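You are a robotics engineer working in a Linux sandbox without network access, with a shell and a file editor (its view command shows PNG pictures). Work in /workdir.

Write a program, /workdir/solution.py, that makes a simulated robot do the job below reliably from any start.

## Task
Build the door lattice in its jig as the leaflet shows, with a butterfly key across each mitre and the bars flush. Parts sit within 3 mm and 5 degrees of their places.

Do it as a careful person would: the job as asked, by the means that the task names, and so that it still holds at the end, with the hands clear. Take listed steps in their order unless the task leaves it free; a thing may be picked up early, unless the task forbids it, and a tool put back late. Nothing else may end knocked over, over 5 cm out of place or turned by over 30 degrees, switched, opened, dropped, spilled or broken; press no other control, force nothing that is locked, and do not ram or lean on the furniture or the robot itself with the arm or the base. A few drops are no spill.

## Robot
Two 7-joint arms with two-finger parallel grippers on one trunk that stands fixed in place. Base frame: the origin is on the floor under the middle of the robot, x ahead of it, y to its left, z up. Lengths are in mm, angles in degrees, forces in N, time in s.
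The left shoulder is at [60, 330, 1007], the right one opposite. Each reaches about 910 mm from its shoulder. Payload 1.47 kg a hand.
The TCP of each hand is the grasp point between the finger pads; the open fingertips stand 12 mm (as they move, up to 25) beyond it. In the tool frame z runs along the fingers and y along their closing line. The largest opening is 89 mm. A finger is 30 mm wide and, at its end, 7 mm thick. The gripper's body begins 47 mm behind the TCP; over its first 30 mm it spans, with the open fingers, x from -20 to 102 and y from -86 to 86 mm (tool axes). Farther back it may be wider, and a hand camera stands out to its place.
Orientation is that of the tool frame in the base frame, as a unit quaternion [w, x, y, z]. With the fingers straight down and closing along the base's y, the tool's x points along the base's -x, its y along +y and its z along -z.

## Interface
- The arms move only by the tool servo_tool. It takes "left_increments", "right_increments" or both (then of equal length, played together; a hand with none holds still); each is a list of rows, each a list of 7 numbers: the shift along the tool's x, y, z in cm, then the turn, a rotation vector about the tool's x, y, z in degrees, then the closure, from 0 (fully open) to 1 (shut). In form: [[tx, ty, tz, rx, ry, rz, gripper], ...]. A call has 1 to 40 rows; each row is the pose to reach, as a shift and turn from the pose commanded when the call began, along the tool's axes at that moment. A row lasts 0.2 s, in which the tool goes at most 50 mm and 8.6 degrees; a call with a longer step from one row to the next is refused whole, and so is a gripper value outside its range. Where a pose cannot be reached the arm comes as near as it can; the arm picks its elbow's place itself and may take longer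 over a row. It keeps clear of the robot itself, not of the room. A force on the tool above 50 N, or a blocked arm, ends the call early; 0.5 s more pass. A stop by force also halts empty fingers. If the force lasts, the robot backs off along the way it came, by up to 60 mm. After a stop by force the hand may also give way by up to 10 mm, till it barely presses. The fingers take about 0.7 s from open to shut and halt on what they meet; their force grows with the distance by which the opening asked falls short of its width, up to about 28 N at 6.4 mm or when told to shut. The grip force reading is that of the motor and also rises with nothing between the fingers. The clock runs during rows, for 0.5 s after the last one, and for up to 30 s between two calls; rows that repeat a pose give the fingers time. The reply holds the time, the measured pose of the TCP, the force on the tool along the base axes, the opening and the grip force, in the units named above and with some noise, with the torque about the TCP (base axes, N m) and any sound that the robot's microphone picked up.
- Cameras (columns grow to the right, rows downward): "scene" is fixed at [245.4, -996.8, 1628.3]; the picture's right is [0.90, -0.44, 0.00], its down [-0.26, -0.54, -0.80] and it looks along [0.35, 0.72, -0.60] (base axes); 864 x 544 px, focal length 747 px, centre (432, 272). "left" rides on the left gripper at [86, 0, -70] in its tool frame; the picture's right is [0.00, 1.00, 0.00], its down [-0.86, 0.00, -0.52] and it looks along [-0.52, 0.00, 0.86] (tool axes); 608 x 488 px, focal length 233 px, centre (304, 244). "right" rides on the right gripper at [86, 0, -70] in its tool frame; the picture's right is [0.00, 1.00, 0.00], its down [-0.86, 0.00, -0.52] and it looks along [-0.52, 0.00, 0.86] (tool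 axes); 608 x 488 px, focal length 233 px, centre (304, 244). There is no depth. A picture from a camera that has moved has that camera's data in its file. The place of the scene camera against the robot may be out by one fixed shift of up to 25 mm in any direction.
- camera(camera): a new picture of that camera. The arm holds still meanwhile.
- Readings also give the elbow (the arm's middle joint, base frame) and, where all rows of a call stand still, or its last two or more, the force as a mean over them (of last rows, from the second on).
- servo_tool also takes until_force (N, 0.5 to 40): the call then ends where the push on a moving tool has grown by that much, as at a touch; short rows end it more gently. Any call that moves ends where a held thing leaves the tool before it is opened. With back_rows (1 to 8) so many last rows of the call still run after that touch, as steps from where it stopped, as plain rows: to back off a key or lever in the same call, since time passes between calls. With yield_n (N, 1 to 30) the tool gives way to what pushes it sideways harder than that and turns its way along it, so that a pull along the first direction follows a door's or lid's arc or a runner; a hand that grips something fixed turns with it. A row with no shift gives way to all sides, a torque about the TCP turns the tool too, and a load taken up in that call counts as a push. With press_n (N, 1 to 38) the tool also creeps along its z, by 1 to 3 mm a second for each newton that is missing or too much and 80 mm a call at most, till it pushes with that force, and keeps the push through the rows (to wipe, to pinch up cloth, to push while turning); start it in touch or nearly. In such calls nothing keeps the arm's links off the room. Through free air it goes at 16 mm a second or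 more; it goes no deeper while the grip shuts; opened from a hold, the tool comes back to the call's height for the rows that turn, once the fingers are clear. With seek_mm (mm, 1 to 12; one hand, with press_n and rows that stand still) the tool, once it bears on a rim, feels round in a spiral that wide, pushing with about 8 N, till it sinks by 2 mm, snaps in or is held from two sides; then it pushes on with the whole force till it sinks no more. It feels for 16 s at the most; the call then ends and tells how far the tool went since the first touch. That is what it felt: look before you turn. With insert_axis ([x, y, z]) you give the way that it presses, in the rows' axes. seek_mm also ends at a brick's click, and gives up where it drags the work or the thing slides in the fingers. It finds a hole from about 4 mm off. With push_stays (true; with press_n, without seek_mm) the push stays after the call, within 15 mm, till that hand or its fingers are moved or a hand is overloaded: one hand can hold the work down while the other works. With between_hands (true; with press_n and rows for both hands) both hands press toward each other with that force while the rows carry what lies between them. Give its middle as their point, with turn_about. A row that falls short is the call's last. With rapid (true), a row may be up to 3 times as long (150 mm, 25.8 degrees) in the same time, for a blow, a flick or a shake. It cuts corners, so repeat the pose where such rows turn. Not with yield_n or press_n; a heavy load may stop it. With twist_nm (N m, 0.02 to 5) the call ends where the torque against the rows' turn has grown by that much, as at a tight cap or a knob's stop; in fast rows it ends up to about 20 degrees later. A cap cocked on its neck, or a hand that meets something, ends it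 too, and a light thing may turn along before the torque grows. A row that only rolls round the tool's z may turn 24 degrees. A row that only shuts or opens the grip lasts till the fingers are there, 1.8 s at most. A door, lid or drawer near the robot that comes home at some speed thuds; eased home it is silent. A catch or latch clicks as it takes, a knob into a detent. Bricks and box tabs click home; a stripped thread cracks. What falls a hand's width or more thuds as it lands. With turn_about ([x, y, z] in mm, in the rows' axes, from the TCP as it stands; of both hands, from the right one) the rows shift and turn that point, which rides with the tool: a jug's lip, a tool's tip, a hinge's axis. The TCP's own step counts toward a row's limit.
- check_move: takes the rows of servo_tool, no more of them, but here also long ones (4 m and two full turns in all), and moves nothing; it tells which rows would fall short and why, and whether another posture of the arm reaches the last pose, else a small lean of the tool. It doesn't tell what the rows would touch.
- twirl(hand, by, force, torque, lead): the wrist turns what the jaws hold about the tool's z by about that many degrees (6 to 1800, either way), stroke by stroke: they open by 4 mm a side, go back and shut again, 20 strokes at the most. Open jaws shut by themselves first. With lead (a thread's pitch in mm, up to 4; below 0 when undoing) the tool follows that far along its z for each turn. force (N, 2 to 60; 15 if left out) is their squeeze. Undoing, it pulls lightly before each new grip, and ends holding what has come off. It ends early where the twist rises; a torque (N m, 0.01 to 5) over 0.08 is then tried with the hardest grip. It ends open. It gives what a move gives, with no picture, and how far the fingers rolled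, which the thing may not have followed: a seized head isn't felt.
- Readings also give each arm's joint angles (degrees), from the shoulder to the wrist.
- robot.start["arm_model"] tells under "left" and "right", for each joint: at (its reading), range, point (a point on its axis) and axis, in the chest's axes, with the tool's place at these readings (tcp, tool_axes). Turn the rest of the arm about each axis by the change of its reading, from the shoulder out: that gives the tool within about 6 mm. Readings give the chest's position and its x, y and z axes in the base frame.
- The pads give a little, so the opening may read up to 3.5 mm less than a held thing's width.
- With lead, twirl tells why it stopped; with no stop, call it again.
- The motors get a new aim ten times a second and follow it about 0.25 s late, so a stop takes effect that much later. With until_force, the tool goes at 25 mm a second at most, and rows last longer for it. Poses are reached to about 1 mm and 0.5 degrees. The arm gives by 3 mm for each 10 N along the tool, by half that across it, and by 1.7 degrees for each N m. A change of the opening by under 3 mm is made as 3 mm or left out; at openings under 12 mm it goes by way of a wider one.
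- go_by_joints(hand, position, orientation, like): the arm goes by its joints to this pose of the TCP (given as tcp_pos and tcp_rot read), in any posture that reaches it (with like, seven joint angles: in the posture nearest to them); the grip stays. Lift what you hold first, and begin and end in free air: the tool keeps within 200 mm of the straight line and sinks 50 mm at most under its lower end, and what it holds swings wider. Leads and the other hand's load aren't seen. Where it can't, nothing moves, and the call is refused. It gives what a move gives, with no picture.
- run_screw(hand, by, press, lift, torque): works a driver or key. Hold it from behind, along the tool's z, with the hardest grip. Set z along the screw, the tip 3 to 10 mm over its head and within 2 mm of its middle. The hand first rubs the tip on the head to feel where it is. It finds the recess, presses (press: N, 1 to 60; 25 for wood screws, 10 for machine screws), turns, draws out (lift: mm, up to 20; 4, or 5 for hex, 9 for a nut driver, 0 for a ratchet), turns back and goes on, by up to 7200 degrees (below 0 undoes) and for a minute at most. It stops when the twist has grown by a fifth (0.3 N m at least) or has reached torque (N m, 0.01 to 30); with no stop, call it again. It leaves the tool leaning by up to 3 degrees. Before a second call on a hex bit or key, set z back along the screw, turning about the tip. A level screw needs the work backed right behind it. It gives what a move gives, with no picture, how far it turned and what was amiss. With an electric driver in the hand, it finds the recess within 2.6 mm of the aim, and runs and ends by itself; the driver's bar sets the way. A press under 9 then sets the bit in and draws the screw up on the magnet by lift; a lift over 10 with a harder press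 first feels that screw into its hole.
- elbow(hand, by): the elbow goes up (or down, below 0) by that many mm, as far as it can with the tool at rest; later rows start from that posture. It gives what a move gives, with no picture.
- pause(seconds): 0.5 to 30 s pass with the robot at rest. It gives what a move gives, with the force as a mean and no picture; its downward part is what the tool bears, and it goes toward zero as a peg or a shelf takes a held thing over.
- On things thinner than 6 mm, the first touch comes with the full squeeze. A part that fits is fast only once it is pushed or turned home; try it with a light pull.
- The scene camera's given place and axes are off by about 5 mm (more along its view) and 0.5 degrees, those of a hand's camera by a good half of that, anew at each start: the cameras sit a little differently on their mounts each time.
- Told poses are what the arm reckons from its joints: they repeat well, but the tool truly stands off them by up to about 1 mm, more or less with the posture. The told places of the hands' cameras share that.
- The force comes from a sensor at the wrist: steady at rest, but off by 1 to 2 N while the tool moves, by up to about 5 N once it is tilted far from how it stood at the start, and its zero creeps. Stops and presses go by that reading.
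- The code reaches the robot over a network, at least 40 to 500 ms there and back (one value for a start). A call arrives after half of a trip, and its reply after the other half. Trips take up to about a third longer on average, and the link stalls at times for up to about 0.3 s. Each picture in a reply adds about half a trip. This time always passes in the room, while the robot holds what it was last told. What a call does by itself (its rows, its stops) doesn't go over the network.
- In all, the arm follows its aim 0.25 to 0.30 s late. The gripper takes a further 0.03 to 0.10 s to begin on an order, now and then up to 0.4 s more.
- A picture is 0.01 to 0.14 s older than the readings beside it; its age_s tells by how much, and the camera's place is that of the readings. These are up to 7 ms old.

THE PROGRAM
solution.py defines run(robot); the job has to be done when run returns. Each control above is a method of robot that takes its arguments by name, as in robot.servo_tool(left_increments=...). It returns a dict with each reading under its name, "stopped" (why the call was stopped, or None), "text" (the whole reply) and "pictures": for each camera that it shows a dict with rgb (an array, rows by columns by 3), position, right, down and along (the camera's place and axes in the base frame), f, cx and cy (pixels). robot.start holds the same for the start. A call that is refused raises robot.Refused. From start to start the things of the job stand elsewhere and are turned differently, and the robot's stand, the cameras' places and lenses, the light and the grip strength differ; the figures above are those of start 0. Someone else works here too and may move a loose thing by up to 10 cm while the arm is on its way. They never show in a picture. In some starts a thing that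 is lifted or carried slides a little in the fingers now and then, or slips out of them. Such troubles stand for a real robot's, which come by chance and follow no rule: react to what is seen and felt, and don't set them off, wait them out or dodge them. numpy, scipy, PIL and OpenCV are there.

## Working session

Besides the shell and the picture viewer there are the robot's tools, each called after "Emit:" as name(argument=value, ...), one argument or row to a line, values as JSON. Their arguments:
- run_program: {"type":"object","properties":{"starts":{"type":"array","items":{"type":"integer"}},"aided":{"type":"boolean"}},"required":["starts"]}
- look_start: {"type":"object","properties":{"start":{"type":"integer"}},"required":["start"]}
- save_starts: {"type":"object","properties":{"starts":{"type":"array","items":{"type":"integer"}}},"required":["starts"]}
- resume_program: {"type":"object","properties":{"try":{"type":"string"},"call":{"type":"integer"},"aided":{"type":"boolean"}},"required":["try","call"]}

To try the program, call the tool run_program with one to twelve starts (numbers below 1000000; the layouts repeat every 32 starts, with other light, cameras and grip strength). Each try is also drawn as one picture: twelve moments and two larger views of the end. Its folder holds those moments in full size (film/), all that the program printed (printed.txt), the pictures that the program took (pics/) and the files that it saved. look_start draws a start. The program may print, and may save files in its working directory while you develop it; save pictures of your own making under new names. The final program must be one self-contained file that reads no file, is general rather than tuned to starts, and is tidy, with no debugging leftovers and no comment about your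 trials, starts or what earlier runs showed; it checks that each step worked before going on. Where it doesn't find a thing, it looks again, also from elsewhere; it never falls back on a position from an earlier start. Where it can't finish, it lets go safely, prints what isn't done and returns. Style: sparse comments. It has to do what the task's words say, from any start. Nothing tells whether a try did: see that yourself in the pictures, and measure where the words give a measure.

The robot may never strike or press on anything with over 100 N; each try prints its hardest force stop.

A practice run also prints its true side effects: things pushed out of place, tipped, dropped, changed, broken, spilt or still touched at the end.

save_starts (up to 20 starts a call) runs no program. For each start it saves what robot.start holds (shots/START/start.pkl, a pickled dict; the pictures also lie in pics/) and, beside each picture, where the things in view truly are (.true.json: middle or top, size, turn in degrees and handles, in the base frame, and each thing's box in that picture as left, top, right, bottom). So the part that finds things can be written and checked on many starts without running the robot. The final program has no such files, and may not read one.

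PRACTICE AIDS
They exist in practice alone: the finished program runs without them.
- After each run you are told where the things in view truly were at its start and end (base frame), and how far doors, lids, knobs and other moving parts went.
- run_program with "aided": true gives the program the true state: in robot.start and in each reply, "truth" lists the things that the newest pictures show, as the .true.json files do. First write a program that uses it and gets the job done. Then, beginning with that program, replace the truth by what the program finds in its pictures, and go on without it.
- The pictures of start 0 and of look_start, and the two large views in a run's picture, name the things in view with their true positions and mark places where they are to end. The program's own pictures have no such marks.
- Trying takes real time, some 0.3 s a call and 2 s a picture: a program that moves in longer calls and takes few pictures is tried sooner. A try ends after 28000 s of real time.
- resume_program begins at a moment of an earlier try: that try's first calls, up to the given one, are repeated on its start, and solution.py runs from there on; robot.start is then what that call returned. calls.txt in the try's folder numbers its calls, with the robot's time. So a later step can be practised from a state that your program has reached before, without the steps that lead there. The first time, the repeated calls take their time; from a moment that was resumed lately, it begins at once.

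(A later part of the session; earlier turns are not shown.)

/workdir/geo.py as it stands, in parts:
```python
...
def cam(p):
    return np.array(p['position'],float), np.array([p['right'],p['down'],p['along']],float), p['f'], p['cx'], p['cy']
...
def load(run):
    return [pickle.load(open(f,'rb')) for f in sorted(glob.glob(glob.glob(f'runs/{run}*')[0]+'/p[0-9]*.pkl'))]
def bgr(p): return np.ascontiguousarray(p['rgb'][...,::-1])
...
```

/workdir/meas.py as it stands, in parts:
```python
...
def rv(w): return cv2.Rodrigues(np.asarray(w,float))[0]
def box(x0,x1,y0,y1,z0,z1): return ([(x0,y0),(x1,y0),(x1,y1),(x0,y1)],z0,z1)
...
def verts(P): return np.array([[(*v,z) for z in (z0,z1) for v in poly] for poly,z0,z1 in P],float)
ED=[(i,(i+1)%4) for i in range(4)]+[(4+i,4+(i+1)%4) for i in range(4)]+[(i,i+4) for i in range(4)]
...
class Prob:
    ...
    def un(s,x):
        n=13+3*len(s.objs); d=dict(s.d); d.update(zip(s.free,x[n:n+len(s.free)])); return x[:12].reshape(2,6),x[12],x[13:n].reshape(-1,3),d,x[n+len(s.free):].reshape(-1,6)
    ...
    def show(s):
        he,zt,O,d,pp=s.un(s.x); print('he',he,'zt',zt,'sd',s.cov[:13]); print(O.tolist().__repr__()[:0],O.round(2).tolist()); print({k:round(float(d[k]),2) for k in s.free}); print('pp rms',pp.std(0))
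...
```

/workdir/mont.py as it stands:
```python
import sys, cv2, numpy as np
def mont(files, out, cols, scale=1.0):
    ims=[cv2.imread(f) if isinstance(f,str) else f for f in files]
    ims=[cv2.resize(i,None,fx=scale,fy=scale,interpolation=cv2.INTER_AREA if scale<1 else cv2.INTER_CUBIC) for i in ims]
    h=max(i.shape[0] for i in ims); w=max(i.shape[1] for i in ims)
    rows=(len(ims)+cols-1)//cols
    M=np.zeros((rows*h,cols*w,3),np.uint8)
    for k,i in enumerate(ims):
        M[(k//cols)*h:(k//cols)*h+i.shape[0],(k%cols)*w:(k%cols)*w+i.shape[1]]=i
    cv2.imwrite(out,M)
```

View /workdir/tmp/a.png

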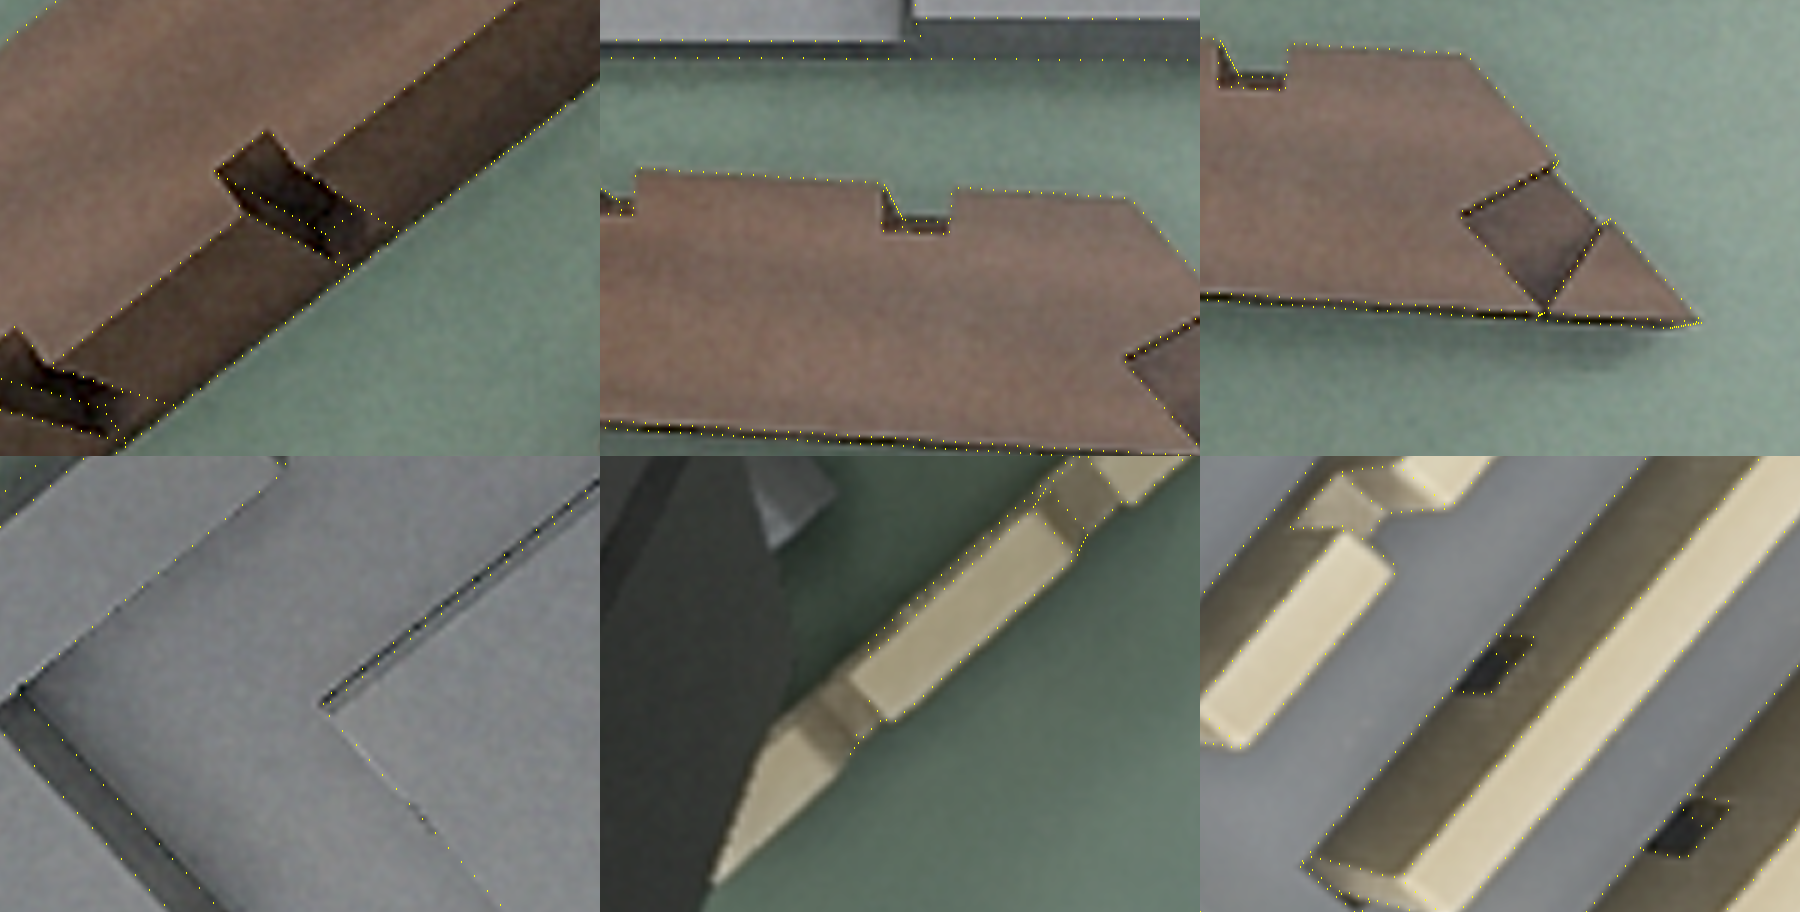

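```bash
cd /workdir; cat > m3.py <<'E'
from meas import *
from mont import *
p=pickle.load(open('tmp/prob3.pkl','rb')); he=p.un(p.x)[0]
ims=[]
for hi,h in enumerate(('left','right')):
    Q=[q for q in p.pics if q['hand']==h]
    c=np.mean([q['R'].T@(cam(q)[0]-q['tcp']) for q in Q],0); R=np.mean([cam(q)[1]@q['R'] for q in Q],0)
    print(h,c,np.std([q['R'].T@(cam(q)[0]-q['tcp']) for q in Q],0),c+he[hi,:3],(R@rv(np.radians(he[hi,3:])).T).round(4).tolist())
    R=R@rv(np.radians(he[hi,3:])).T; c=c+he[hi,:3]
    im=np.mean([bgr(q) for q in Q],0); sc=5
    im=cv2.resize((255*(im/255.)**.55).astype(np.uint8),None,fx=sc,fy=sc,interpolation=cv2.INTER_CUBIC)
    for s in (1,-1):
        V=verts([box(-15,15,s*44.4,s*51,-28,12.4)])[0]
        for i,j in ED:
            for t in np.linspace(0,1,20):
                q=R@(V[i]*t+V[j]*(1-t)-c); u=((q[:2]/q[2]*232.6+[304,244])*sc).astype(int); cv2.circle(im,tuple(map(int,u)),1,(0,255,255),-1)
    ims+=[im[275*sc:445*sc,120*sc:230*sc] if hi==0 else im[275*sc:445*sc,378*sc:488*sc]]
mont(ims,'tmp/a.png',2)
E
python3 m3.py
```

```text
left [ 86.26   1.44 -69.69] [0.18 0.24 0.28] [ 86.01  -1.42 -69.86] [[0.0013, 1.0, -0.001], [-0.8566, 0.0005, -0.5159], [-0.5159, 0.0015, 0.8566]]
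right [ 87.58   0.42 -69.1 ] [0.16 0.33 0.24] [ 86.71  -0.04 -67.86] [[-0.0031, 1.0, -0.0006], [-0.8534, -0.0029, -0.5214], [-0.5214, -0.0011, 0.8533]]
```

View /workdir/tmp/a.png

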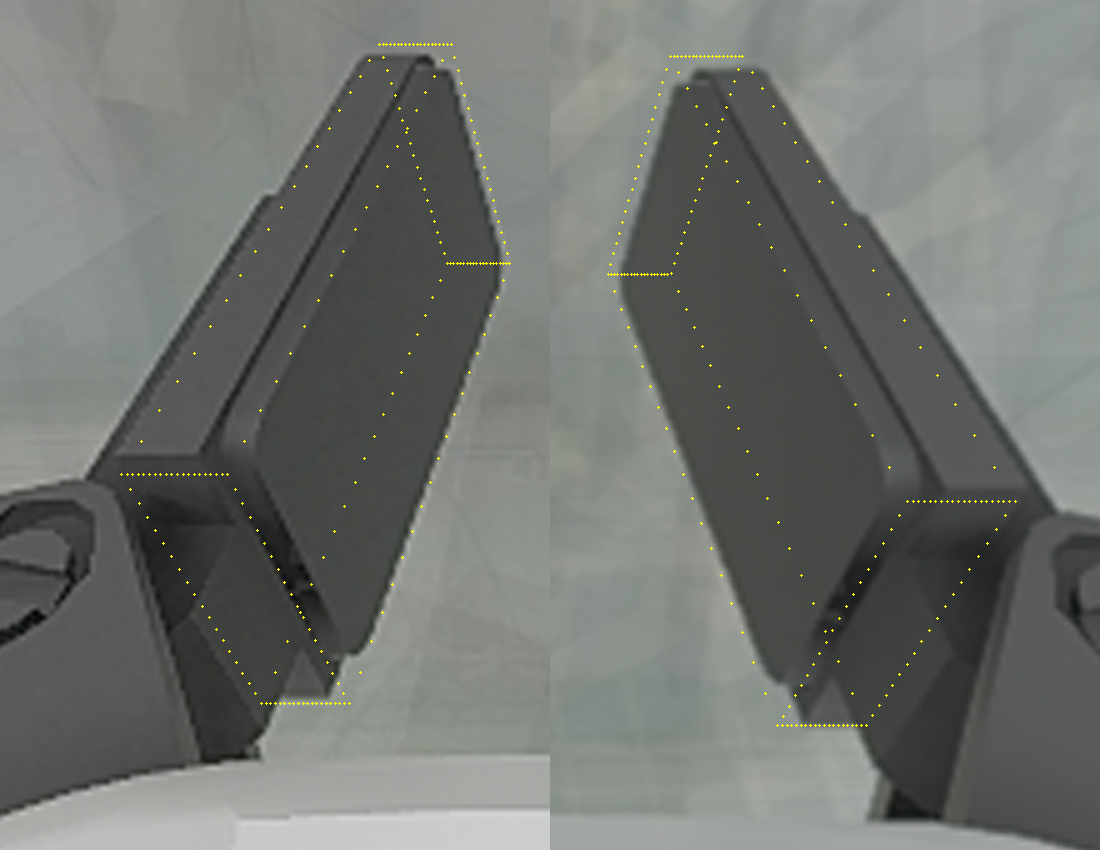

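```bash
mkdir -p /workdir/src; cd /workdir/src; cat > a_core.py <<'E'
"""Builds the door lattice in its jig: rails, butterfly keys, lower bars, upper bars.

Poses are 4x4 matrices in the base frame (mm); angles are in degrees. A part's own frame has
its origin in the middle of its underside, x along its length and z up.
"""
import itertools

import cv2
import numpy as np
from scipy.ndimage import gaussian_filter1d
from scipy.spatial import cKDTree
from scipy.spatial.transform import Rotation

BENCH_HEIGHT = 740.0
JIG_HALF, JIG_FLOOR, JIG_PLATE = 145.0, 8.0, 11.0
FRAME_TOP = 30.0
RAIL_OFFSET = 109.0
BAR_LINES = (-66.0, -26.0, 26.0, 66.0)
FULL_OPENING = 89.0


# Geometry

def frame(position=(0, 0, 0), turn=(0, 0, 0)):
    pose = np.eye(4)
    pose[:3, :3] = cv2.Rodrigues(np.radians(np.asarray(turn, float)))[0]
    pose[:3, 3] = position
    return pose


def flat(x, y, z, yaw=0.0):
    return frame((x, y, z), (0, 0, yaw))


def leaning(position, heading, lean):
    """Tool pose with the fingers pointing down and, by the lean, toward the heading."""
    return flat(*position, heading) @ frame(turn=(0, -lean, 0)) @ np.diag([1.0, -1, -1, 1])


def inv(pose):
    return np.linalg.inv(pose)


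def apply(pose, points):
    return np.asarray(points, float) @ pose[:3, :3].T + pose[:3, 3]


def raised(pose, height):
    return frame((0, 0, height)) @ pose


def turn_of(pose):
    return Rotation.from_matrix(pose[:3, :3]).as_rotvec(degrees=True)


def yaw_of(pose):
    return np.degrees(np.arctan2(pose[1, 0], pose[0, 0]))


def apart(a, b):
    step = inv(a) @ b
    return np.linalg.norm(step[:3, 3]), np.linalg.norm(turn_of(step))


def wrap(angle):
    return (angle + 180) % 360 - 180


def unit(vectors):
    return vectors / np.linalg.norm(vectors, axis=-1, keepdims=True).clip(1e-12)


def box(x0, x1, y0, y1, z0, z1):
    return [(x0, y0), (x1, y0), (x1, y1), (x0, y1)], z0, z1


def corners_of(prisms):
    return np.array([[(*xy, z) for z in (z0, z1) for xy in outline]
                     for outline, z0, z1 in prisms], float)


def half_spaces(corners):
    a, b, c = (corners[:, i] for i in ([0, 1, 2, 3, 0, 4], [1, 2, 3, 0, 1, 5], [4, 5, 6, 7, 2, 6]))
    normals = unit(np.cross(b - a, c - a))
    normals *= np.sign(((a - corners.mean(1, keepdims=True)) * normals).sum(2, keepdims=True))
    return normals, (normals * a).sum(2)


def rays_hit(points, directions, normals, offsets):
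    size = (len(points), *offsets.shape)
    normals = normals.reshape(-1, 3).T
    rate = (directions @ normals).reshape(size)
    rate[np.abs(rate) < 1e-9] = 1e-9
    reach = (offsets - (points @ normals).reshape(size)) / rate
    return (np.where(rate < 0, reach, 0).max(2) < np.where(rate > 0, reach, 1e9).min(2)).any(1)


class Shape:
    """A solid made of four-sided prisms, with sample points along its true edges."""

    def __init__(self, prisms, spacing):
        self.corners = corners_of(prisms)
        self.low, self.high = self.corners.min((0, 1)), self.corners.max((0, 1))
        self.hull = corners_of([box(*np.column_stack([self.low, self.high]).ravel())])[0]
        self.faces, self.hull_faces = half_spaces(self.corners), half_spaces(self.hull[None])
        sides = [(i + k, (i + 1) % 4 + k) for i in range(4) for k in (0, 4)]
        sides += [(i, i + 4) for i in range(4)]
        points, tangents = [], []
        for corner, (i, j) in itertools.product(self.corners, sides):
            count = max(1, int(np.linalg.norm(corner[j] - corner[i]) / spacing))
            points += [corner[i] + (corner[j] - corner[i]) * (k + 0.5) / count for k in range(count)]
            tangents += [corner[j] - corner[i]] * count
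        points, tangents = np.array(points), unit(np.array(tangents))
        u = unit(np.cross(tangents, [0.3, 0.5, 0.81]))
        v = np.cross(tangents, u)
        solid = sum(self.contains(points + 0.03 * (np.cos(a) * u + np.sin(a) * v)).astype(int)
                    for a in np.arange(24) * np.pi / 12)
        keep = np.flatnonzero((solid != 12) & (solid < 24))
        doubles = cKDTree(points[keep]).query_pairs(0.4 * spacing, output_type="ndarray")
        keep = np.delete(keep, doubles[:, 1])
        self.points, self.tangents = points[keep], tangents[keep]
        self.convex = solid[keep] < 12

    def contains(self, points):
        normals, offsets = self.faces
        depth = (points @ normals.reshape(-1, 3).T).reshape(len(points), *offsets.shape)
        return (depth <= offsets + 1e-9).all(2).any(1)

    def hides(self, points, eye, skin):
        directions = unit(eye - points)
        hidden = rays_hit(points, directions, *self.hull_faces)
        hidden[hidden] = rays_hit(points[hidden], directions[hidden],
                                  self.faces[0], self.faces[1] - skin)
        return hidden


def jig_prisms():
    outer, inner, end, floor, top = 144.75, 125.5, 70.2, 7.6, 16.6
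    prisms = [box(-outer, outer, -outer, outer, 0, floor)]
    for a, b in itertools.product((1, -1), repeat=2):
        prisms += [box(a * inner, a * outer, b * end, b * outer, floor, top),
                   box(a * end, a * inner, b * inner, b * outer, floor, top)]
    return prisms


def rack_prisms():
    half_x, half_y, slot, floor, top = 112.8, 130.8, 100.25, 5.0, 9.6
    walls = [-half_y, *(32 * (k - 3.5) + s * 5 for k in range(8) for s in (-1, 1)), half_y]
    return ([box(-half_x, half_x, -half_y, half_y, 0, floor)]
            + [box(s * slot, s * half_x, -half_y, half_y, floor, top) for s in (1, -1)]
            + [box(-slot, slot, a, b, floor, top) for a, b in zip(walls[::2], walls[1::2])])


def teeth(half_length, half_gap):
    ends = [-half_length, *(line + s * half_gap for line in BAR_LINES for s in (-1, 1)), half_length]
    return list(zip(ends[::2], ends[1::2]))


def rail_prisms():
    """The side with the pockets faces +y."""
    top, socket_floor, end = 22.0, 14.0, 70.33
    prisms = [box(-end, end, -16, 10, 0, top), box(-end, end, 10, 16, 0, 4)]
    prisms += [box(a, b, 10, 16, 4, top) for a, b in teeth(end, 4.33)[1:-1]]
    tip, heel = np.array([124.8, -16]), np.array([92.8, 16])
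    along, inward, middle = unit(heel - tip), unit(np.array([-1.0, -1])), (tip + heel) / 2
    waist = [middle + s * 4.92 * along for s in (-1, 1)]
    wing = [middle + s * 8.4 * along + 14.2 * inward for s in (-1, 1)]
    foot = (wing[0][0], -16)
    pieces = [([(end, -16), tip, heel, (end, 16)], 0, socket_floor),
              ([foot, tip, waist[0], wing[0]], socket_floor, top),
              ([(end, -16), foot, wing[0], wing[1]], socket_floor, top),
              ([wing[1], waist[1], heel, (end, 16)], socket_floor, top),
              ([(end, -16), wing[1], (end, 16), (end, 0)], socket_floor, top)]
    return prisms + [(np.array(outline) * (s, 1), z0, z1) for s in (1, -1) for outline, z0, z1 in pieces]


def key_prisms():
    return [([(0, -4.42), (s * 13.85, -7.8), (s * 13.85, 7.8), (0, 4.42)], 0.2, 16.8) for s in (1, -1)]


def bar_prisms(notches_up):
    spine, comb = ((0.1, 8.7), (8.7, 17.9)) if notches_up else ((9.3, 17.9), (0.1, 9.3))
    return ([box(-98.15, 98.15, -3.96, 3.96, *spine)]
            + [box(a, b, -3.96, 3.96, *comb) for a, b in teeth(98.15, 4.58)])


SHAPES = {"jig": Shape(jig_prisms(), 3.0), "rack": Shape(rack_prisms(), 3.5),
          "rail": Shape(rail_prisms(), 1.8), "key": Shape(key_prisms(), 0.9),
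          "lower bar": Shape(bar_prisms(True), 1.5), "upper bar": Shape(bar_prisms(False), 1.5)}


class Thing:
    def __init__(self, kind, pose, settled=False):
        self.kind, self.pose, self.settled = kind, pose, settled

    @property
    def shape(self):
        return SHAPES[self.kind]


def tip_length(opening):
    return np.interp(opening, [0, 18, 36, 53, 71, 89], [25.0, 25.5, 24.7, 22.6, 18.6, 12.5])


def hand_boxes(opening):
    """Pads, ribs, links, body and camera of a hand, in its tool frame."""
    tip, inner = tip_length(opening), opening / 2
    boxes = []
    for s in (1, -1):
        boxes += [box(-15, 15, s * inner, s * (inner + 6.6), tip - 42, tip),
                  box(-8.5, 8.5, s * inner, s * (inner + 12.5), tip - 42, tip - 7),
                  box(-17, 17, s * inner, s * (inner + 20), tip - 55, tip - 36),
                  box(-18, 18, s * inner, s * min(86, inner + 58), -47, tip - 54)]
    return boxes + [box(-20, 38, -65, 65, -77, -47), box(-38, 38, -65, 65, -150, -77),
                    box(66, 104, -20, 20, -100, -58)]
E
cat > b_vision.py <<'E'


# Fitting shapes to the edges in pictures

def finger_outline(opening):
    """Points and tangents along the silhouette of the open fingers, in the tool frame."""
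    inner, tip = opening / 2, tip_length(opening)
    points, tangents = [], []
    for (a, b, count), s in itertools.product(FINGER_EDGES, (1, -1)):
        a, b = (np.add(end, (0, inner, tip)) * (1, s, 1) for end in (a, b))
        points += list(np.linspace(a, b, count))
        tangents += [unit(b - a)] * count
    return np.array(points), np.array(tangents)


FINGER_EDGES = [((-10, 0, -0.8), (9, 0, -0.8), 20), ((-14.6, 0, -34), (-14.6, 0, -6), 30),
                ((14.5, 3.0, -0.8), (14.5, 5.6, -0.8), 8), ((15, 7.2, -15), (15, 7.2, -4), 15)]


class Shot:
    """A picture of a hand camera, with the best known pose of that camera."""

    def __init__(self, picture, camera, mount, opening):
        self.image = np.asarray(picture["rgb"], np.float32)
        self.focal, self.centre = picture["f"], np.array([picture["cx"], picture["cy"]]) - 0.5
        self.camera, self.mount, self.opening = camera, mount, opening
        mask = np.ones(self.image.shape[:2], np.uint8)
        mask[2:-2, 2:-2] = 0
        for corners in corners_of(hand_boxes(opening)[:9]):
            outline = self.project(apply(self.tool, corners)).astype(np.int32)
            cv2.fillConvexPoly(mask, cv2.convexHull(outline), 1)
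        self.free = cv2.dilate(mask, np.ones((11, 11))) == 0

    @property
    def tool(self):
        return self.camera @ inv(self.mount)

    @property
    def eye(self):
        return self.camera[:3, 3]

    def project(self, points):
        local = (points - self.eye) @ self.camera[:3, :3]
        return self.centre + self.focal * local[..., :2] / local[..., 2:].clip(1.0)

    def sees(self, pixels):
        column, row = np.moveaxis(np.rint(pixels).astype(int), -1, 0)
        rows, columns = self.free.shape
        return self.free[row.clip(0, rows - 1), column.clip(0, columns - 1)]

    def sample(self, pixels, method=cv2.INTER_CUBIC):
        pixels = pixels.astype(np.float32)
        return cv2.remap(self.image, pixels[..., 0], pixels[..., 1], method,
                         borderMode=cv2.BORDER_REPLICATE)

    def trace(self, points, tangents):
        pixels = self.project(points)
        along = unit(self.project(points + 0.1 * tangents) - pixels)
        return pixels, along, along[:, ::-1] * (1, -1)

    def in_sight(self, points, owner, things):
        index = np.flatnonzero(self.sees(self.project(points)))
        for other in things:
            if len(index):
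                local = inv(other.pose)
                index = index[~other.shape.hides(apply(local, points[index]), apply(local, self.eye),
                                                 0.02 if other is owner else 0.0)]
        return index

    def clear_edges(self, things, wanted):
        """For each wanted thing, its edge samples that are in sight and apart from other edges."""
        spans = {t: self.project(apply(t.pose, t.shape.hull)) for t in things}

        def overlap(a, b):
            return (spans[a].min(0) < spans[b].max(0) + 4).all() and (spans[b].min(0) < spans[a].max(0) + 4).all()

        visible, traces = {}, []
        for thing in things:
            if any(overlap(thing, other) for other in wanted):
                points = apply(thing.pose, thing.shape.points)
                index = self.in_sight(points, thing, [t for t in things if overlap(t, thing)])
                visible[thing] = index
                traces.append(self.trace(points[index], thing.shape.tangents[index] @ thing.pose[:3, :3].T))
        pixels, _, normals = (np.vstack(column) for column in zip(*traces))
        alone = np.ones(len(pixels), bool)
        pairs = cKDTree(pixels).query_pairs(3.0, output_type="ndarray")
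        for own, other in (pairs.T, pairs.T[::-1]):
            alone[own[np.abs(((pixels[own] - pixels[other]) * normals[own]).sum(1)) > 0.5]] = False
        parts = np.split(alone, np.cumsum([len(index) for index in visible.values()])[:-1])
        return {t: index[ok] for (t, index), ok in zip(visible.items(), parts) if t in wanted}

    def match(self, points, tangents, span):
        """Offset (px) from each edge sample to the edge nearby, its weight, and px per mm of shift."""
        pixels, along, normals = self.trace(points, tangents)
        steps = np.arange(-span - 2.5, span + 2.6, 0.5)
        line = pixels[:, None] + steps[:, None] * normals[:, None]
        profile = sum(self.sample(line + k * along[:, None]) for k in (-1, 0, 1)) / 3
        slope = 2 * np.linalg.norm(gaussian_filter1d(profile, 1.3, axis=1, order=1), axis=2)
        peaks = (slope >= np.roll(slope, 1, 1)) & (slope > np.roll(slope, -1, 1)) & (np.abs(steps) <= span)
        best = (slope * peaks * np.exp(-0.85 * (steps / span) ** 2)).argmax(1).clip(1, len(steps) - 2)
        rows = np.arange(len(best))
        before, peak, after = (slope[rows, best + k] for k in (-1, 0, 1))
        offset = steps[best] + (0.25 * (before - after) / np.minimum(before - 2 * peak + after, -1e-6)).clip(-1, 1)
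        weight = np.where(peaks[rows, best] & (peak > 3.5), np.minimum(peak / 15, 1), 0)
        axes = self.camera[:3, :3]
        depth = (points - self.eye) @ axes[:, 2]
        gain = np.column_stack([self.focal * normals, -((pixels - self.centre) * normals).sum(1)])
        return offset, weight, gain / depth[:, None] @ axes.T


def edge_samples(thing, index):
    """Points, tangents and weights; edges in corners or on the ground are blurred by shadows."""
    points = apply(thing.pose, thing.shape.points[index])
    ground = apply(thing.pose, thing.shape.hull)[:, 2].min() + 1.0
    weights = np.where(thing.shape.convex[index] & (points[:, 2] > ground), 1.0, 0.25)
    return points, thing.shape.tangents[index] @ thing.pose[:3, :3].T, weights


def robust_step(pivot, prior, freedom, matches, span):
    """The motion, in the pivot's axes, that best closes the matched offsets."""
    points, offset, weight, gain = (np.concatenate(column) for column in zip(*matches))
    gain = gain @ pivot[:3, :3]
    slope = np.column_stack([gain, np.radians(np.cross(apply(inv(pivot), points), gain))])
    gone = inv(prior) @ pivot
    gone, stiffness = np.r_[gone[:3, 3], turn_of(gone)], np.maximum(freedom, 1e-4) ** -2.0
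    step = np.zeros(6)
    for scale in np.geomspace(span, max(0.3, span / 5), 6):
        trust = weight / (1 + ((offset - slope @ step) / scale) ** 2)
        step = np.linalg.solve(slope.T @ (slope * trust[:, None]) + np.diag(stiffness),
                               slope.T @ (trust * offset) - stiffness * gone)
    return pivot @ frame(step[:3], step[3:]) @ inv(pivot)


def fit_thing(thing, shots, things, freedom, spans=(5, 3, 2, 1.5), pivot=None):
    """Moves the thing onto its edges; freedom is the spread of shifts and turns at the pivot."""
    things = [t for t in things if t is not thing] + [thing]
    if pivot is None:
        pivot = flat(*apply(thing.pose, thing.shape.hull).mean(0), yaw_of(thing.pose))
    prior = pivot
    for count, span in enumerate(spans):
        if count % 2 == 0:
            seen = [(shot, shot.clear_edges(things, [thing])[thing]) for shot in shots]
        matches = []
        for shot, index in seen:
            if len(index):
                points, tangents, weights = edge_samples(thing, index)
                offset, weight, gain = shot.match(points, tangents, span)
                matches.append((points, offset, weight * weights, gain))
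        if not matches:
            return 0.0
        motion = robust_step(pivot, prior, freedom, matches, span)
        thing.pose, pivot = motion @ thing.pose, motion @ pivot
    return support(thing, seen)


def support(thing, seen):
    """Share of the expected edges that are there, for the worse of two edge directions."""
    found, lengthwise = [], []
    for shot, index in seen:
        if len(index):
            points, tangents, weights = edge_samples(thing, index)
            offset, weight, _ = shot.match(points, tangents, 3)
            sharp = weights == 1
            found += list(((np.abs(offset) < 0.8) & (weight > 0))[sharp])
            lengthwise += list(np.abs(thing.shape.tangents[index[sharp], 0]) > 0.9)
    found, lengthwise = np.array(found, bool), np.array(lengthwise, bool)
    shares = [found[group].mean() for group in (lengthwise, ~lengthwise) if group.sum() >= 8]
    return min(shares, default=0.0)


def fit_camera(shot, things, freedom=(0.5, 0.5, 0.5, 0.04, 0.04, 0.04), spans=(3, 2, 1.5)):
    """Corrects the camera's pose by the things whose places are settled."""
    wanted = [t for t in things if t.settled]
    samples = [edge_samples(t, index) for t, index in shot.clear_edges(things, wanted).items()]
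    points, tangents, weights = (np.concatenate(column) for column in zip(*samples))
    near = np.linalg.norm(points - shot.eye, axis=1) < 2.2 * (shot.eye[2] - points[:, 2])
    points, tangents, weights = points[near], tangents[near], weights[near]
    start = shot.camera
    for span in spans if len(points) > 40 else ():
        offset, weight, gain = shot.match(points, tangents, span)
        matches = [(points, offset, weight * weights, -gain)]
        shot.camera = robust_step(shot.camera, start, freedom, matches, span) @ shot.camera


def fit_mount(shots, mount):
    """The camera's pose in the tool frame, from where the open fingers show."""
    start = mount
    for span in (16, 10, 6, 4, 2, 1.5):
        matches = []
        for shot in shots:
            points, tangents = finger_outline(shot.opening)
            tool = shot.camera @ inv(mount)
            offset, weight, gain = shot.match(apply(tool, points), tangents @ tool[:3, :3].T, span)
            matches.append((points, offset, weight / len(shots), -gain @ tool[:3, :3]))
        mount = robust_step(mount, start, (8, 8, 8, 0, 0, 0), matches, span) @ mount
    return mount
E
cat > d_arm.py <<'E'


# Arms

class Trouble(Exception):
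    """A step that didn't work out and may be tried again."""


class Arm:
    def __init__(self, robot, side):
        self.robot, self.side = robot, side
        self.sign = 1 if side == "left" else -1
        model, chest = robot.start["arm_model"][side], np.array(robot.start["chest position"])
        self.zero, self.limits = np.array(model["at"]), np.array(model["range"])
        self.points, self.axes = np.array(model["point"]) + chest, unit(np.array(model["axis"]))
        self.rest = frame(model["tcp"] + chest, turn_of(np.array(model["tool_axes"]).T))
        self.shoulder = self.points[0]
        self.length = (np.linalg.norm(self.points[3] - self.shoulder)
                       + np.linalg.norm(self.points[4] - self.points[3]))
        wrist = apply(inv(self.rest), self.points[4])
        self.wrist_back, self.wrist_aside = -wrist[2], np.hypot(*wrist[:2])
        self.closure, self.mount, self.mount_error = 0.0, None, np.eye(4)
        self.held, self.grip = None, None
        self.read(robot.start)

    def read(self, reply):
        w, x, y, z = reply[self.side + "_tcp_rot"]
        self.pose = frame(reply[self.side + "_tcp_pos"], Rotation.from_quat([x, y, z, w]).as_rotvec(degrees=True))
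        self.joints = np.array(reply[self.side + "_joint angles"])
        self.opening = reply[self.side + "_width"]
        self.force = np.array(reply[self.side + "_ft_force"])
        return reply["stopped"]

    def forward(self, joints):
        motion, points, axes = np.eye(4), [], []
        for point, axis, angle in zip(self.points, self.axes, joints - self.zero):
            points.append(apply(motion, point))
            axes.append(motion[:3, :3] @ axis)
            link = frame(turn=axis * angle)
            link[:3, 3] = point - link[:3, :3] @ point
            motion = motion @ link
        return motion @ self.rest, np.array(points), np.array(axes)

    def slack(self, poses):
        """How far the arm is from being stretched straight at these tool poses."""
        along = poses[..., :3, 2]
        offset = poses[..., :3, 3] - self.wrist_back * along - self.shoulder
        aside = np.linalg.norm(np.cross(offset, along), axis=-1) - self.wrist_aside
        return self.length - np.hypot((offset * along).sum(-1), aside)

    def twist(self, poses):
        """The tool's heading, counted from the direction in which the arm reaches."""
        offset = poses[..., :3, 3] - self.wrist_back * poses[..., :3, 2] - self.shoulder
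        return wrap(np.degrees(np.arctan2(poses[..., 0, 1], -poses[..., 1, 1])
                               - np.arctan2(offset[..., 1], offset[..., 0])))

    def posture(self, pose):
        """Joint angles that reach the pose with the elbow up and the wrist straight, or None."""
        offset = pose[:3, 3] - self.wrist_back * pose[:3, 2] - self.shoulder
        joints = np.array([np.degrees(np.arctan2(offset[1], offset[0])) * self.axes[0, 2], 25, 0, 95, 0, 50,
                           -self.twist(pose) * (self.axes[6] @ self.rest[:3, 2])])
        low, high = self.limits[:, 0] + 6, self.limits[:, 1] - 6
        low[3] = 27
        for count in range(50):
            reached, points, axes = self.forward(joints)
            error = np.r_[(pose - reached)[:3, 3] / 300, np.radians(turn_of(pose @ inv(reached)))]
            if count > 20 and np.abs(error).max() < 3e-4:
                return joints
            slope = np.vstack([np.cross(axes, reached[:3, 3] - points).T / 300, axes.T])
            ease = -np.radians(joints) * (0, 0, 0.5, 0, 0.12, 0, 0) * (count < 20)
            step = ease + slope.T @ np.linalg.solve(slope @ slope.T + 1e-4 * np.eye(6), error - slope @ ease)
            joints = np.clip(joints + np.degrees(step) * min(1, 0.4 / (np.abs(step).max() + 1e-9)), low, high)
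        return None

    def play(self, poses, **options):
        rows = []
        for pose in poses:
            step = inv(self.pose) @ pose
            rows.append([float(v) for v in (*step[:3, 3] / 10, *turn_of(step), self.closure)])
        return self.read(self.robot.servo_tool(**{self.side + "_increments": rows}, **options))

    def line(self, start, goal, stride):
        distance, angle = apart(start, goal)
        count = int(max(1, np.ceil(distance / stride), np.ceil(angle / 6)))
        step = inv(start) @ goal
        return [start @ frame(step[:3, 3] * k, turn_of(step) * k)
                for k in np.arange(1, min(count, 36) + 1) / min(count, 36)]

    def glide(self, goal, stride=20.0, **options):
        """Goes straight to the pose, by stride mm a row; tells why it was stopped, if it was."""
        return self.play(self.line(self.pose, goal, stride) + [goal], **options)

    def open_to(self, opening):
        self.closure = float(np.clip(1 - opening / FULL_OPENING, 0, 1))
        self.play([self.pose] * 2)

    def jump(self, goal, joints):
        x, y, z, w = (float(v) for v in Rotation.from_matrix(goal[:3, :3]).as_quat())
        return self.read(self.robot.go_by_joints(hand=self.side, position=goal[:3, 3].tolist(),
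                                                 orientation=[w, x, y, z], like=joints.tolist()))

    def shoot(self):
        picture = self.robot.camera(camera=self.side)["pictures"][self.side]
        axes = np.array([picture["right"], picture["down"], picture["along"]]).T
        told = frame(picture["position"], turn_of(axes))
        if self.mount is None:
            return Shot(picture, told, inv(self.pose) @ told, self.opening)
        return Shot(picture, told @ self.mount_error, self.mount, self.opening)
E
cd ..; cat src/a_core.py src/b_vision.py src/d_arm.py > solution.py; cat >> solution.py <<'E'
import pickle
def run(robot):
    arms=[Arm(robot,s) for s in ('left','right')]; out=[]
    def go(a,T,shoot=True):
        q=a.posture(T)
        if q is None: print('no ik',T[:3,3]); return
        try: st=a.jump(T,q)
        except robot.Refused as e: print('refused',e,T[:3,3],q); return
        if st or abs(a.joints-q).max()>8: print(st,q.round(),a.joints)
        if shoot:
            a.read(robot.pause(seconds=0.5))
            p=dict(robot.camera(camera=a.side)['pictures'][a.side]); out.append((a.side,p,a.pose,a.opening))
    for a in arms: go(a,leaning((480,230*a.sign,1040),0,26))
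    for a in arms:
        for x,y in ((450,70),(450,270),(450,470),(640,470),(640,270),(640,70)):
            go(a,leaning((x,y*a.sign+20,920),0,15))
        go(a,leaning((400,520*a.sign,1000),0,10),False)
    pickle.dump(out,open('survey.pkl','wb'))
E
```

```text
(no output)
```

Emit:
run_program(
  starts=[0,1,5,7,10,12,14,15,22,24,27,29],
)

```text
start 0: the program ran to its end; ended at 50 s after 44 calls; force stops 0; side effects: none; picture: runs/009_start0/film.png
truly, at the start (base frame, mm): 
truly, at the end (base frame, mm):

start 1: the program ran to its end; ended at 53 s after 44 calls; force stops 0; side effects: none; picture: runs/009_start1/film.png
truly, at the start (base frame, mm): 
truly, at the end (base frame, mm):

start 5: the program ran to its end; ended at 50 s after 44 calls; force stops 0; side effects: none; picture: runs/009_start5/film.png
truly, at the start (base frame, mm): 
truly, at the end (base frame, mm):

start 7: the program ran to its end; ended at 53 s after 44 calls; force stops 0; side effects: none; picture: runs/009_start7/film.png
truly, at the start (base frame, mm): 
truly, at the end (base frame, mm):

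start 10: the program ran to its end; ended at 51 s after 44 calls; force stops 0; side effects: none; picture: runs/009_start10/film.png
truly, at the start (base frame, mm): 
truly, at the end (base frame, mm):

start 12: the program ran to its end; ended at 53 s after 44 calls; force stops 0; side effects: none; picture: runs/009_start12/film.png
truly, at the start (base frame, mm): 
truly, at the end (base frame, mm):

start 14: the program ran to its end; ended at 54 s after 44 calls; force stops 0; side effects: none; picture: runs/009_start14/film.png
truly, at the start (base frame, mm): 
truly, at the end (base frame, mm):

start 15: the program ran to its end; ended at 51 s after 44 calls; force stops 0; side effects: none; picture: runs/009_start15/film.png
truly, at the start (base frame, mm): 
truly, at the end (base frame, mm):

start 22: the program ran to its end; ended at 60 s after 44 calls; force stops 0; side effects: none; picture: runs/009_start22/film.png
truly, at the start (base frame, mm): 
truly, at the end (base frame, mm):

start 24: the program ran to its end; ended at 53 s after 44 calls; force stops 0; side effects: none; picture: runs/009_start24/film.png
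truly, at the start (base frame, mm): 
truly, at the end (base frame, mm):

start 27: the program ran to its end; ended at 61 s after 44 calls; force stops 0; side effects: none; picture: runs/009_start27/film.png
truly, at the start (base frame, mm): 
truly, at the end (base frame, mm):

start 29: the program ran to its end; ended at 53 s after 44 calls; force stops 0; side effects: none; picture: runs/009_start29/film.png
truly, at the start (base frame, mm): 
truly, at the end (base frame, mm):
```

Emit:
run_program(
  starts=[2,3,4,6,8,9,11,13,16,17],
)

```text
start 2: the program ran to its end; ended at 59 s after 44 calls; force stops 0; side effects: none; picture: runs/010_start2/film.png
truly, at the start (base frame, mm): 
truly, at the end (base frame, mm):

start 3: the program ran to its end; ended at 56 s after 44 calls; force stops 0; side effects: none; picture: runs/010_start3/film.png
truly, at the start (base frame, mm): 
truly, at the end (base frame, mm):

start 4: the program ran to its end; ended at 52 s after 44 calls; force stops 0; side effects: none; picture: runs/010_start4/film.png
truly, at the start (base frame, mm): 
truly, at the end (base frame, mm):

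start 6: the program ran to its end; ended at 51 s after 44 calls; force stops 0; side effects: none; picture: runs/010_start6/film.png
truly, at the start (base frame, mm): 
truly, at the end (base frame, mm):

start 8: the program ran to its end; ended at 60 s after 44 calls; force stops 0; side effects: none; picture: runs/010_start8/film.png
truly, at the start (base frame, mm): 
truly, at the end (base frame, mm):

start 9: the program ran to its end; ended at 63 s after 44 calls; force stops 0; side effects: none; picture: runs/010_start9/film.png
truly, at the start (base frame, mm): 
truly, at the end (base frame, mm):

start 11: the program ran to its end; ended at 63 s after 44 calls; force stops 0; side effects: none; picture: runs/010_start11/film.png
truly, at the start (base frame, mm): 
truly, at the end (base frame, mm):

start 13: the program ran to its end; ended at 56 s after 44 calls; force stops 0; side effects: none; picture: runs/010_start13/film.png
truly, at the start (base frame, mm): 
truly, at the end (base frame, mm):

start 16: the program ran to its end; ended at 52 s after 44 calls; force stops 0; side effects: none; picture: runs/010_start16/film.png
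truly, at the start (base frame, mm): 
truly, at the end (base frame, mm):

start 17: the program ran to its end; ended at 63 s after 44 calls; force stops 0; side effects: none; picture: runs/010_start17/film.png
truly, at the start (base frame, mm): 
truly, at the end (base frame, mm):
```

Emit:
run_program(
  starts=[18,19,20,21,23,25,26,28,30,31],
)

```text
start 18: the program ran to its end; ended at 56 s after 44 calls; force stops 0; side effects: none; picture: runs/011_start18/film.png
truly, at the start (base frame, mm): 
truly, at the end (base frame, mm):

start 19: the program ran to its end; ended at 70 s after 44 calls; force stops 0; side effects: none; picture: runs/011_start19/film.png
truly, at the start (base frame, mm): 
truly, at the end (base frame, mm):

start 20: the program ran to its end; ended at 54 s after 44 calls; force stops 0; side effects: none; picture: runs/011_start20/film.png
truly, at the start (base frame, mm): 
truly, at the end (base frame, mm):

start 21: the program ran to its end; ended at 56 s after 44 calls; force stops 0; side effects: none; picture: runs/011_start21/film.png
truly, at the start (base frame, mm): 
truly, at the end (base frame, mm):

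start 23: the program ran to its end; ended at 62 s after 44 calls; force stops 0; side effects: none; picture: runs/011_start23/film.png
truly, at the start (base frame, mm): 
truly, at the end (base frame, mm):

start 25: the program ran to its end; ended at 54 s after 44 calls; force stops 0; side effects: none; picture: runs/011_start25/film.png
truly, at the start (base frame, mm): 
truly, at the end (base frame, mm):

start 26: the program ran to its end; ended at 50 s after 44 calls; force stops 0; side effects: none; picture: runs/011_start26/film.png
truly, at the start (base frame, mm): 
truly, at the end (base frame, mm):

start 28: the program ran to its end; ended at 57 s after 44 calls; force stops 0; side effects: none; picture: runs/011_start28/film.png
truly, at the start (base frame, mm): 
truly, at the end (base frame, mm):

start 30: the program ran to its end; ended at 56 s after 44 calls; force stops 0; side effects: none; picture: runs/011_start30/film.png
truly, at the start (base frame, mm): 
truly, at the end (base frame, mm):

start 31: the program ran to its end; ended at 68 s after 44 calls; force stops 0; side effects: none; picture: runs/011_start31/film.png
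truly, at the start (base frame, mm): 
truly, at the end (base frame, mm):
```

```bash
cd /workdir; df -h . | tail -1; cat > off.py <<'E'
import glob,pickle,time,sys
exec(''.join(open(f).read() for f in sorted(glob.glob('src/[a-y]_*.py'))))
from mont import mont
np.set_printoptions(precision=2,suppress=True,linewidth=170)
def survey_data(n):
    D=pickle.load(open(sorted(glob.glob(f'runs/*_start{n}/survey.pkl'))[0],'rb')); S=[]
    for side,p,pose,w in D:
        told=frame(p['position'],turn_of(np.array([p['right'],p['down'],p['along']]).T)); s=Shot(p,told,inv(pose)@told,w); s.side=side; S.append(s)
    return S
def draw(shot,things,sc=2,gam=.8):
    im=cv2.resize((255*(shot.image[...,::-1].clip(0,255)/255.)**gam).astype(np.uint8),None,fx=sc,fy=sc,interpolation=cv2.INTER_CUBIC)
    for t in things:
        P=apply(t.pose,t.shape.points); i=shot.in_sight(P,t,things)
        for u in ((shot.project(P[i])+.5)*sc).astype(int): im[u[1],u[0]]=(0,255,255) if t.settled else (255,0,255)
    return im
E
python3 -c "
from off import *
ims=[]
for n in (10,22,29,14,5,26):
    S=survey_data(n); 
    for k in (0,1,6):
        im=S[k].image[...,::-1].astype(np.uint8).copy(); e=cv2.morphologyEx(S[k].free.astype(np.uint8),cv2.MORPH_GRADIENT,np.ones((2,2)))>0; im[e]=(0,0,255); ims.append(im)
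mont(ims,'tmp/a.png',6,.52)
"
```

```text
/dev/vda        252G  2.6G   79G   4% /
```

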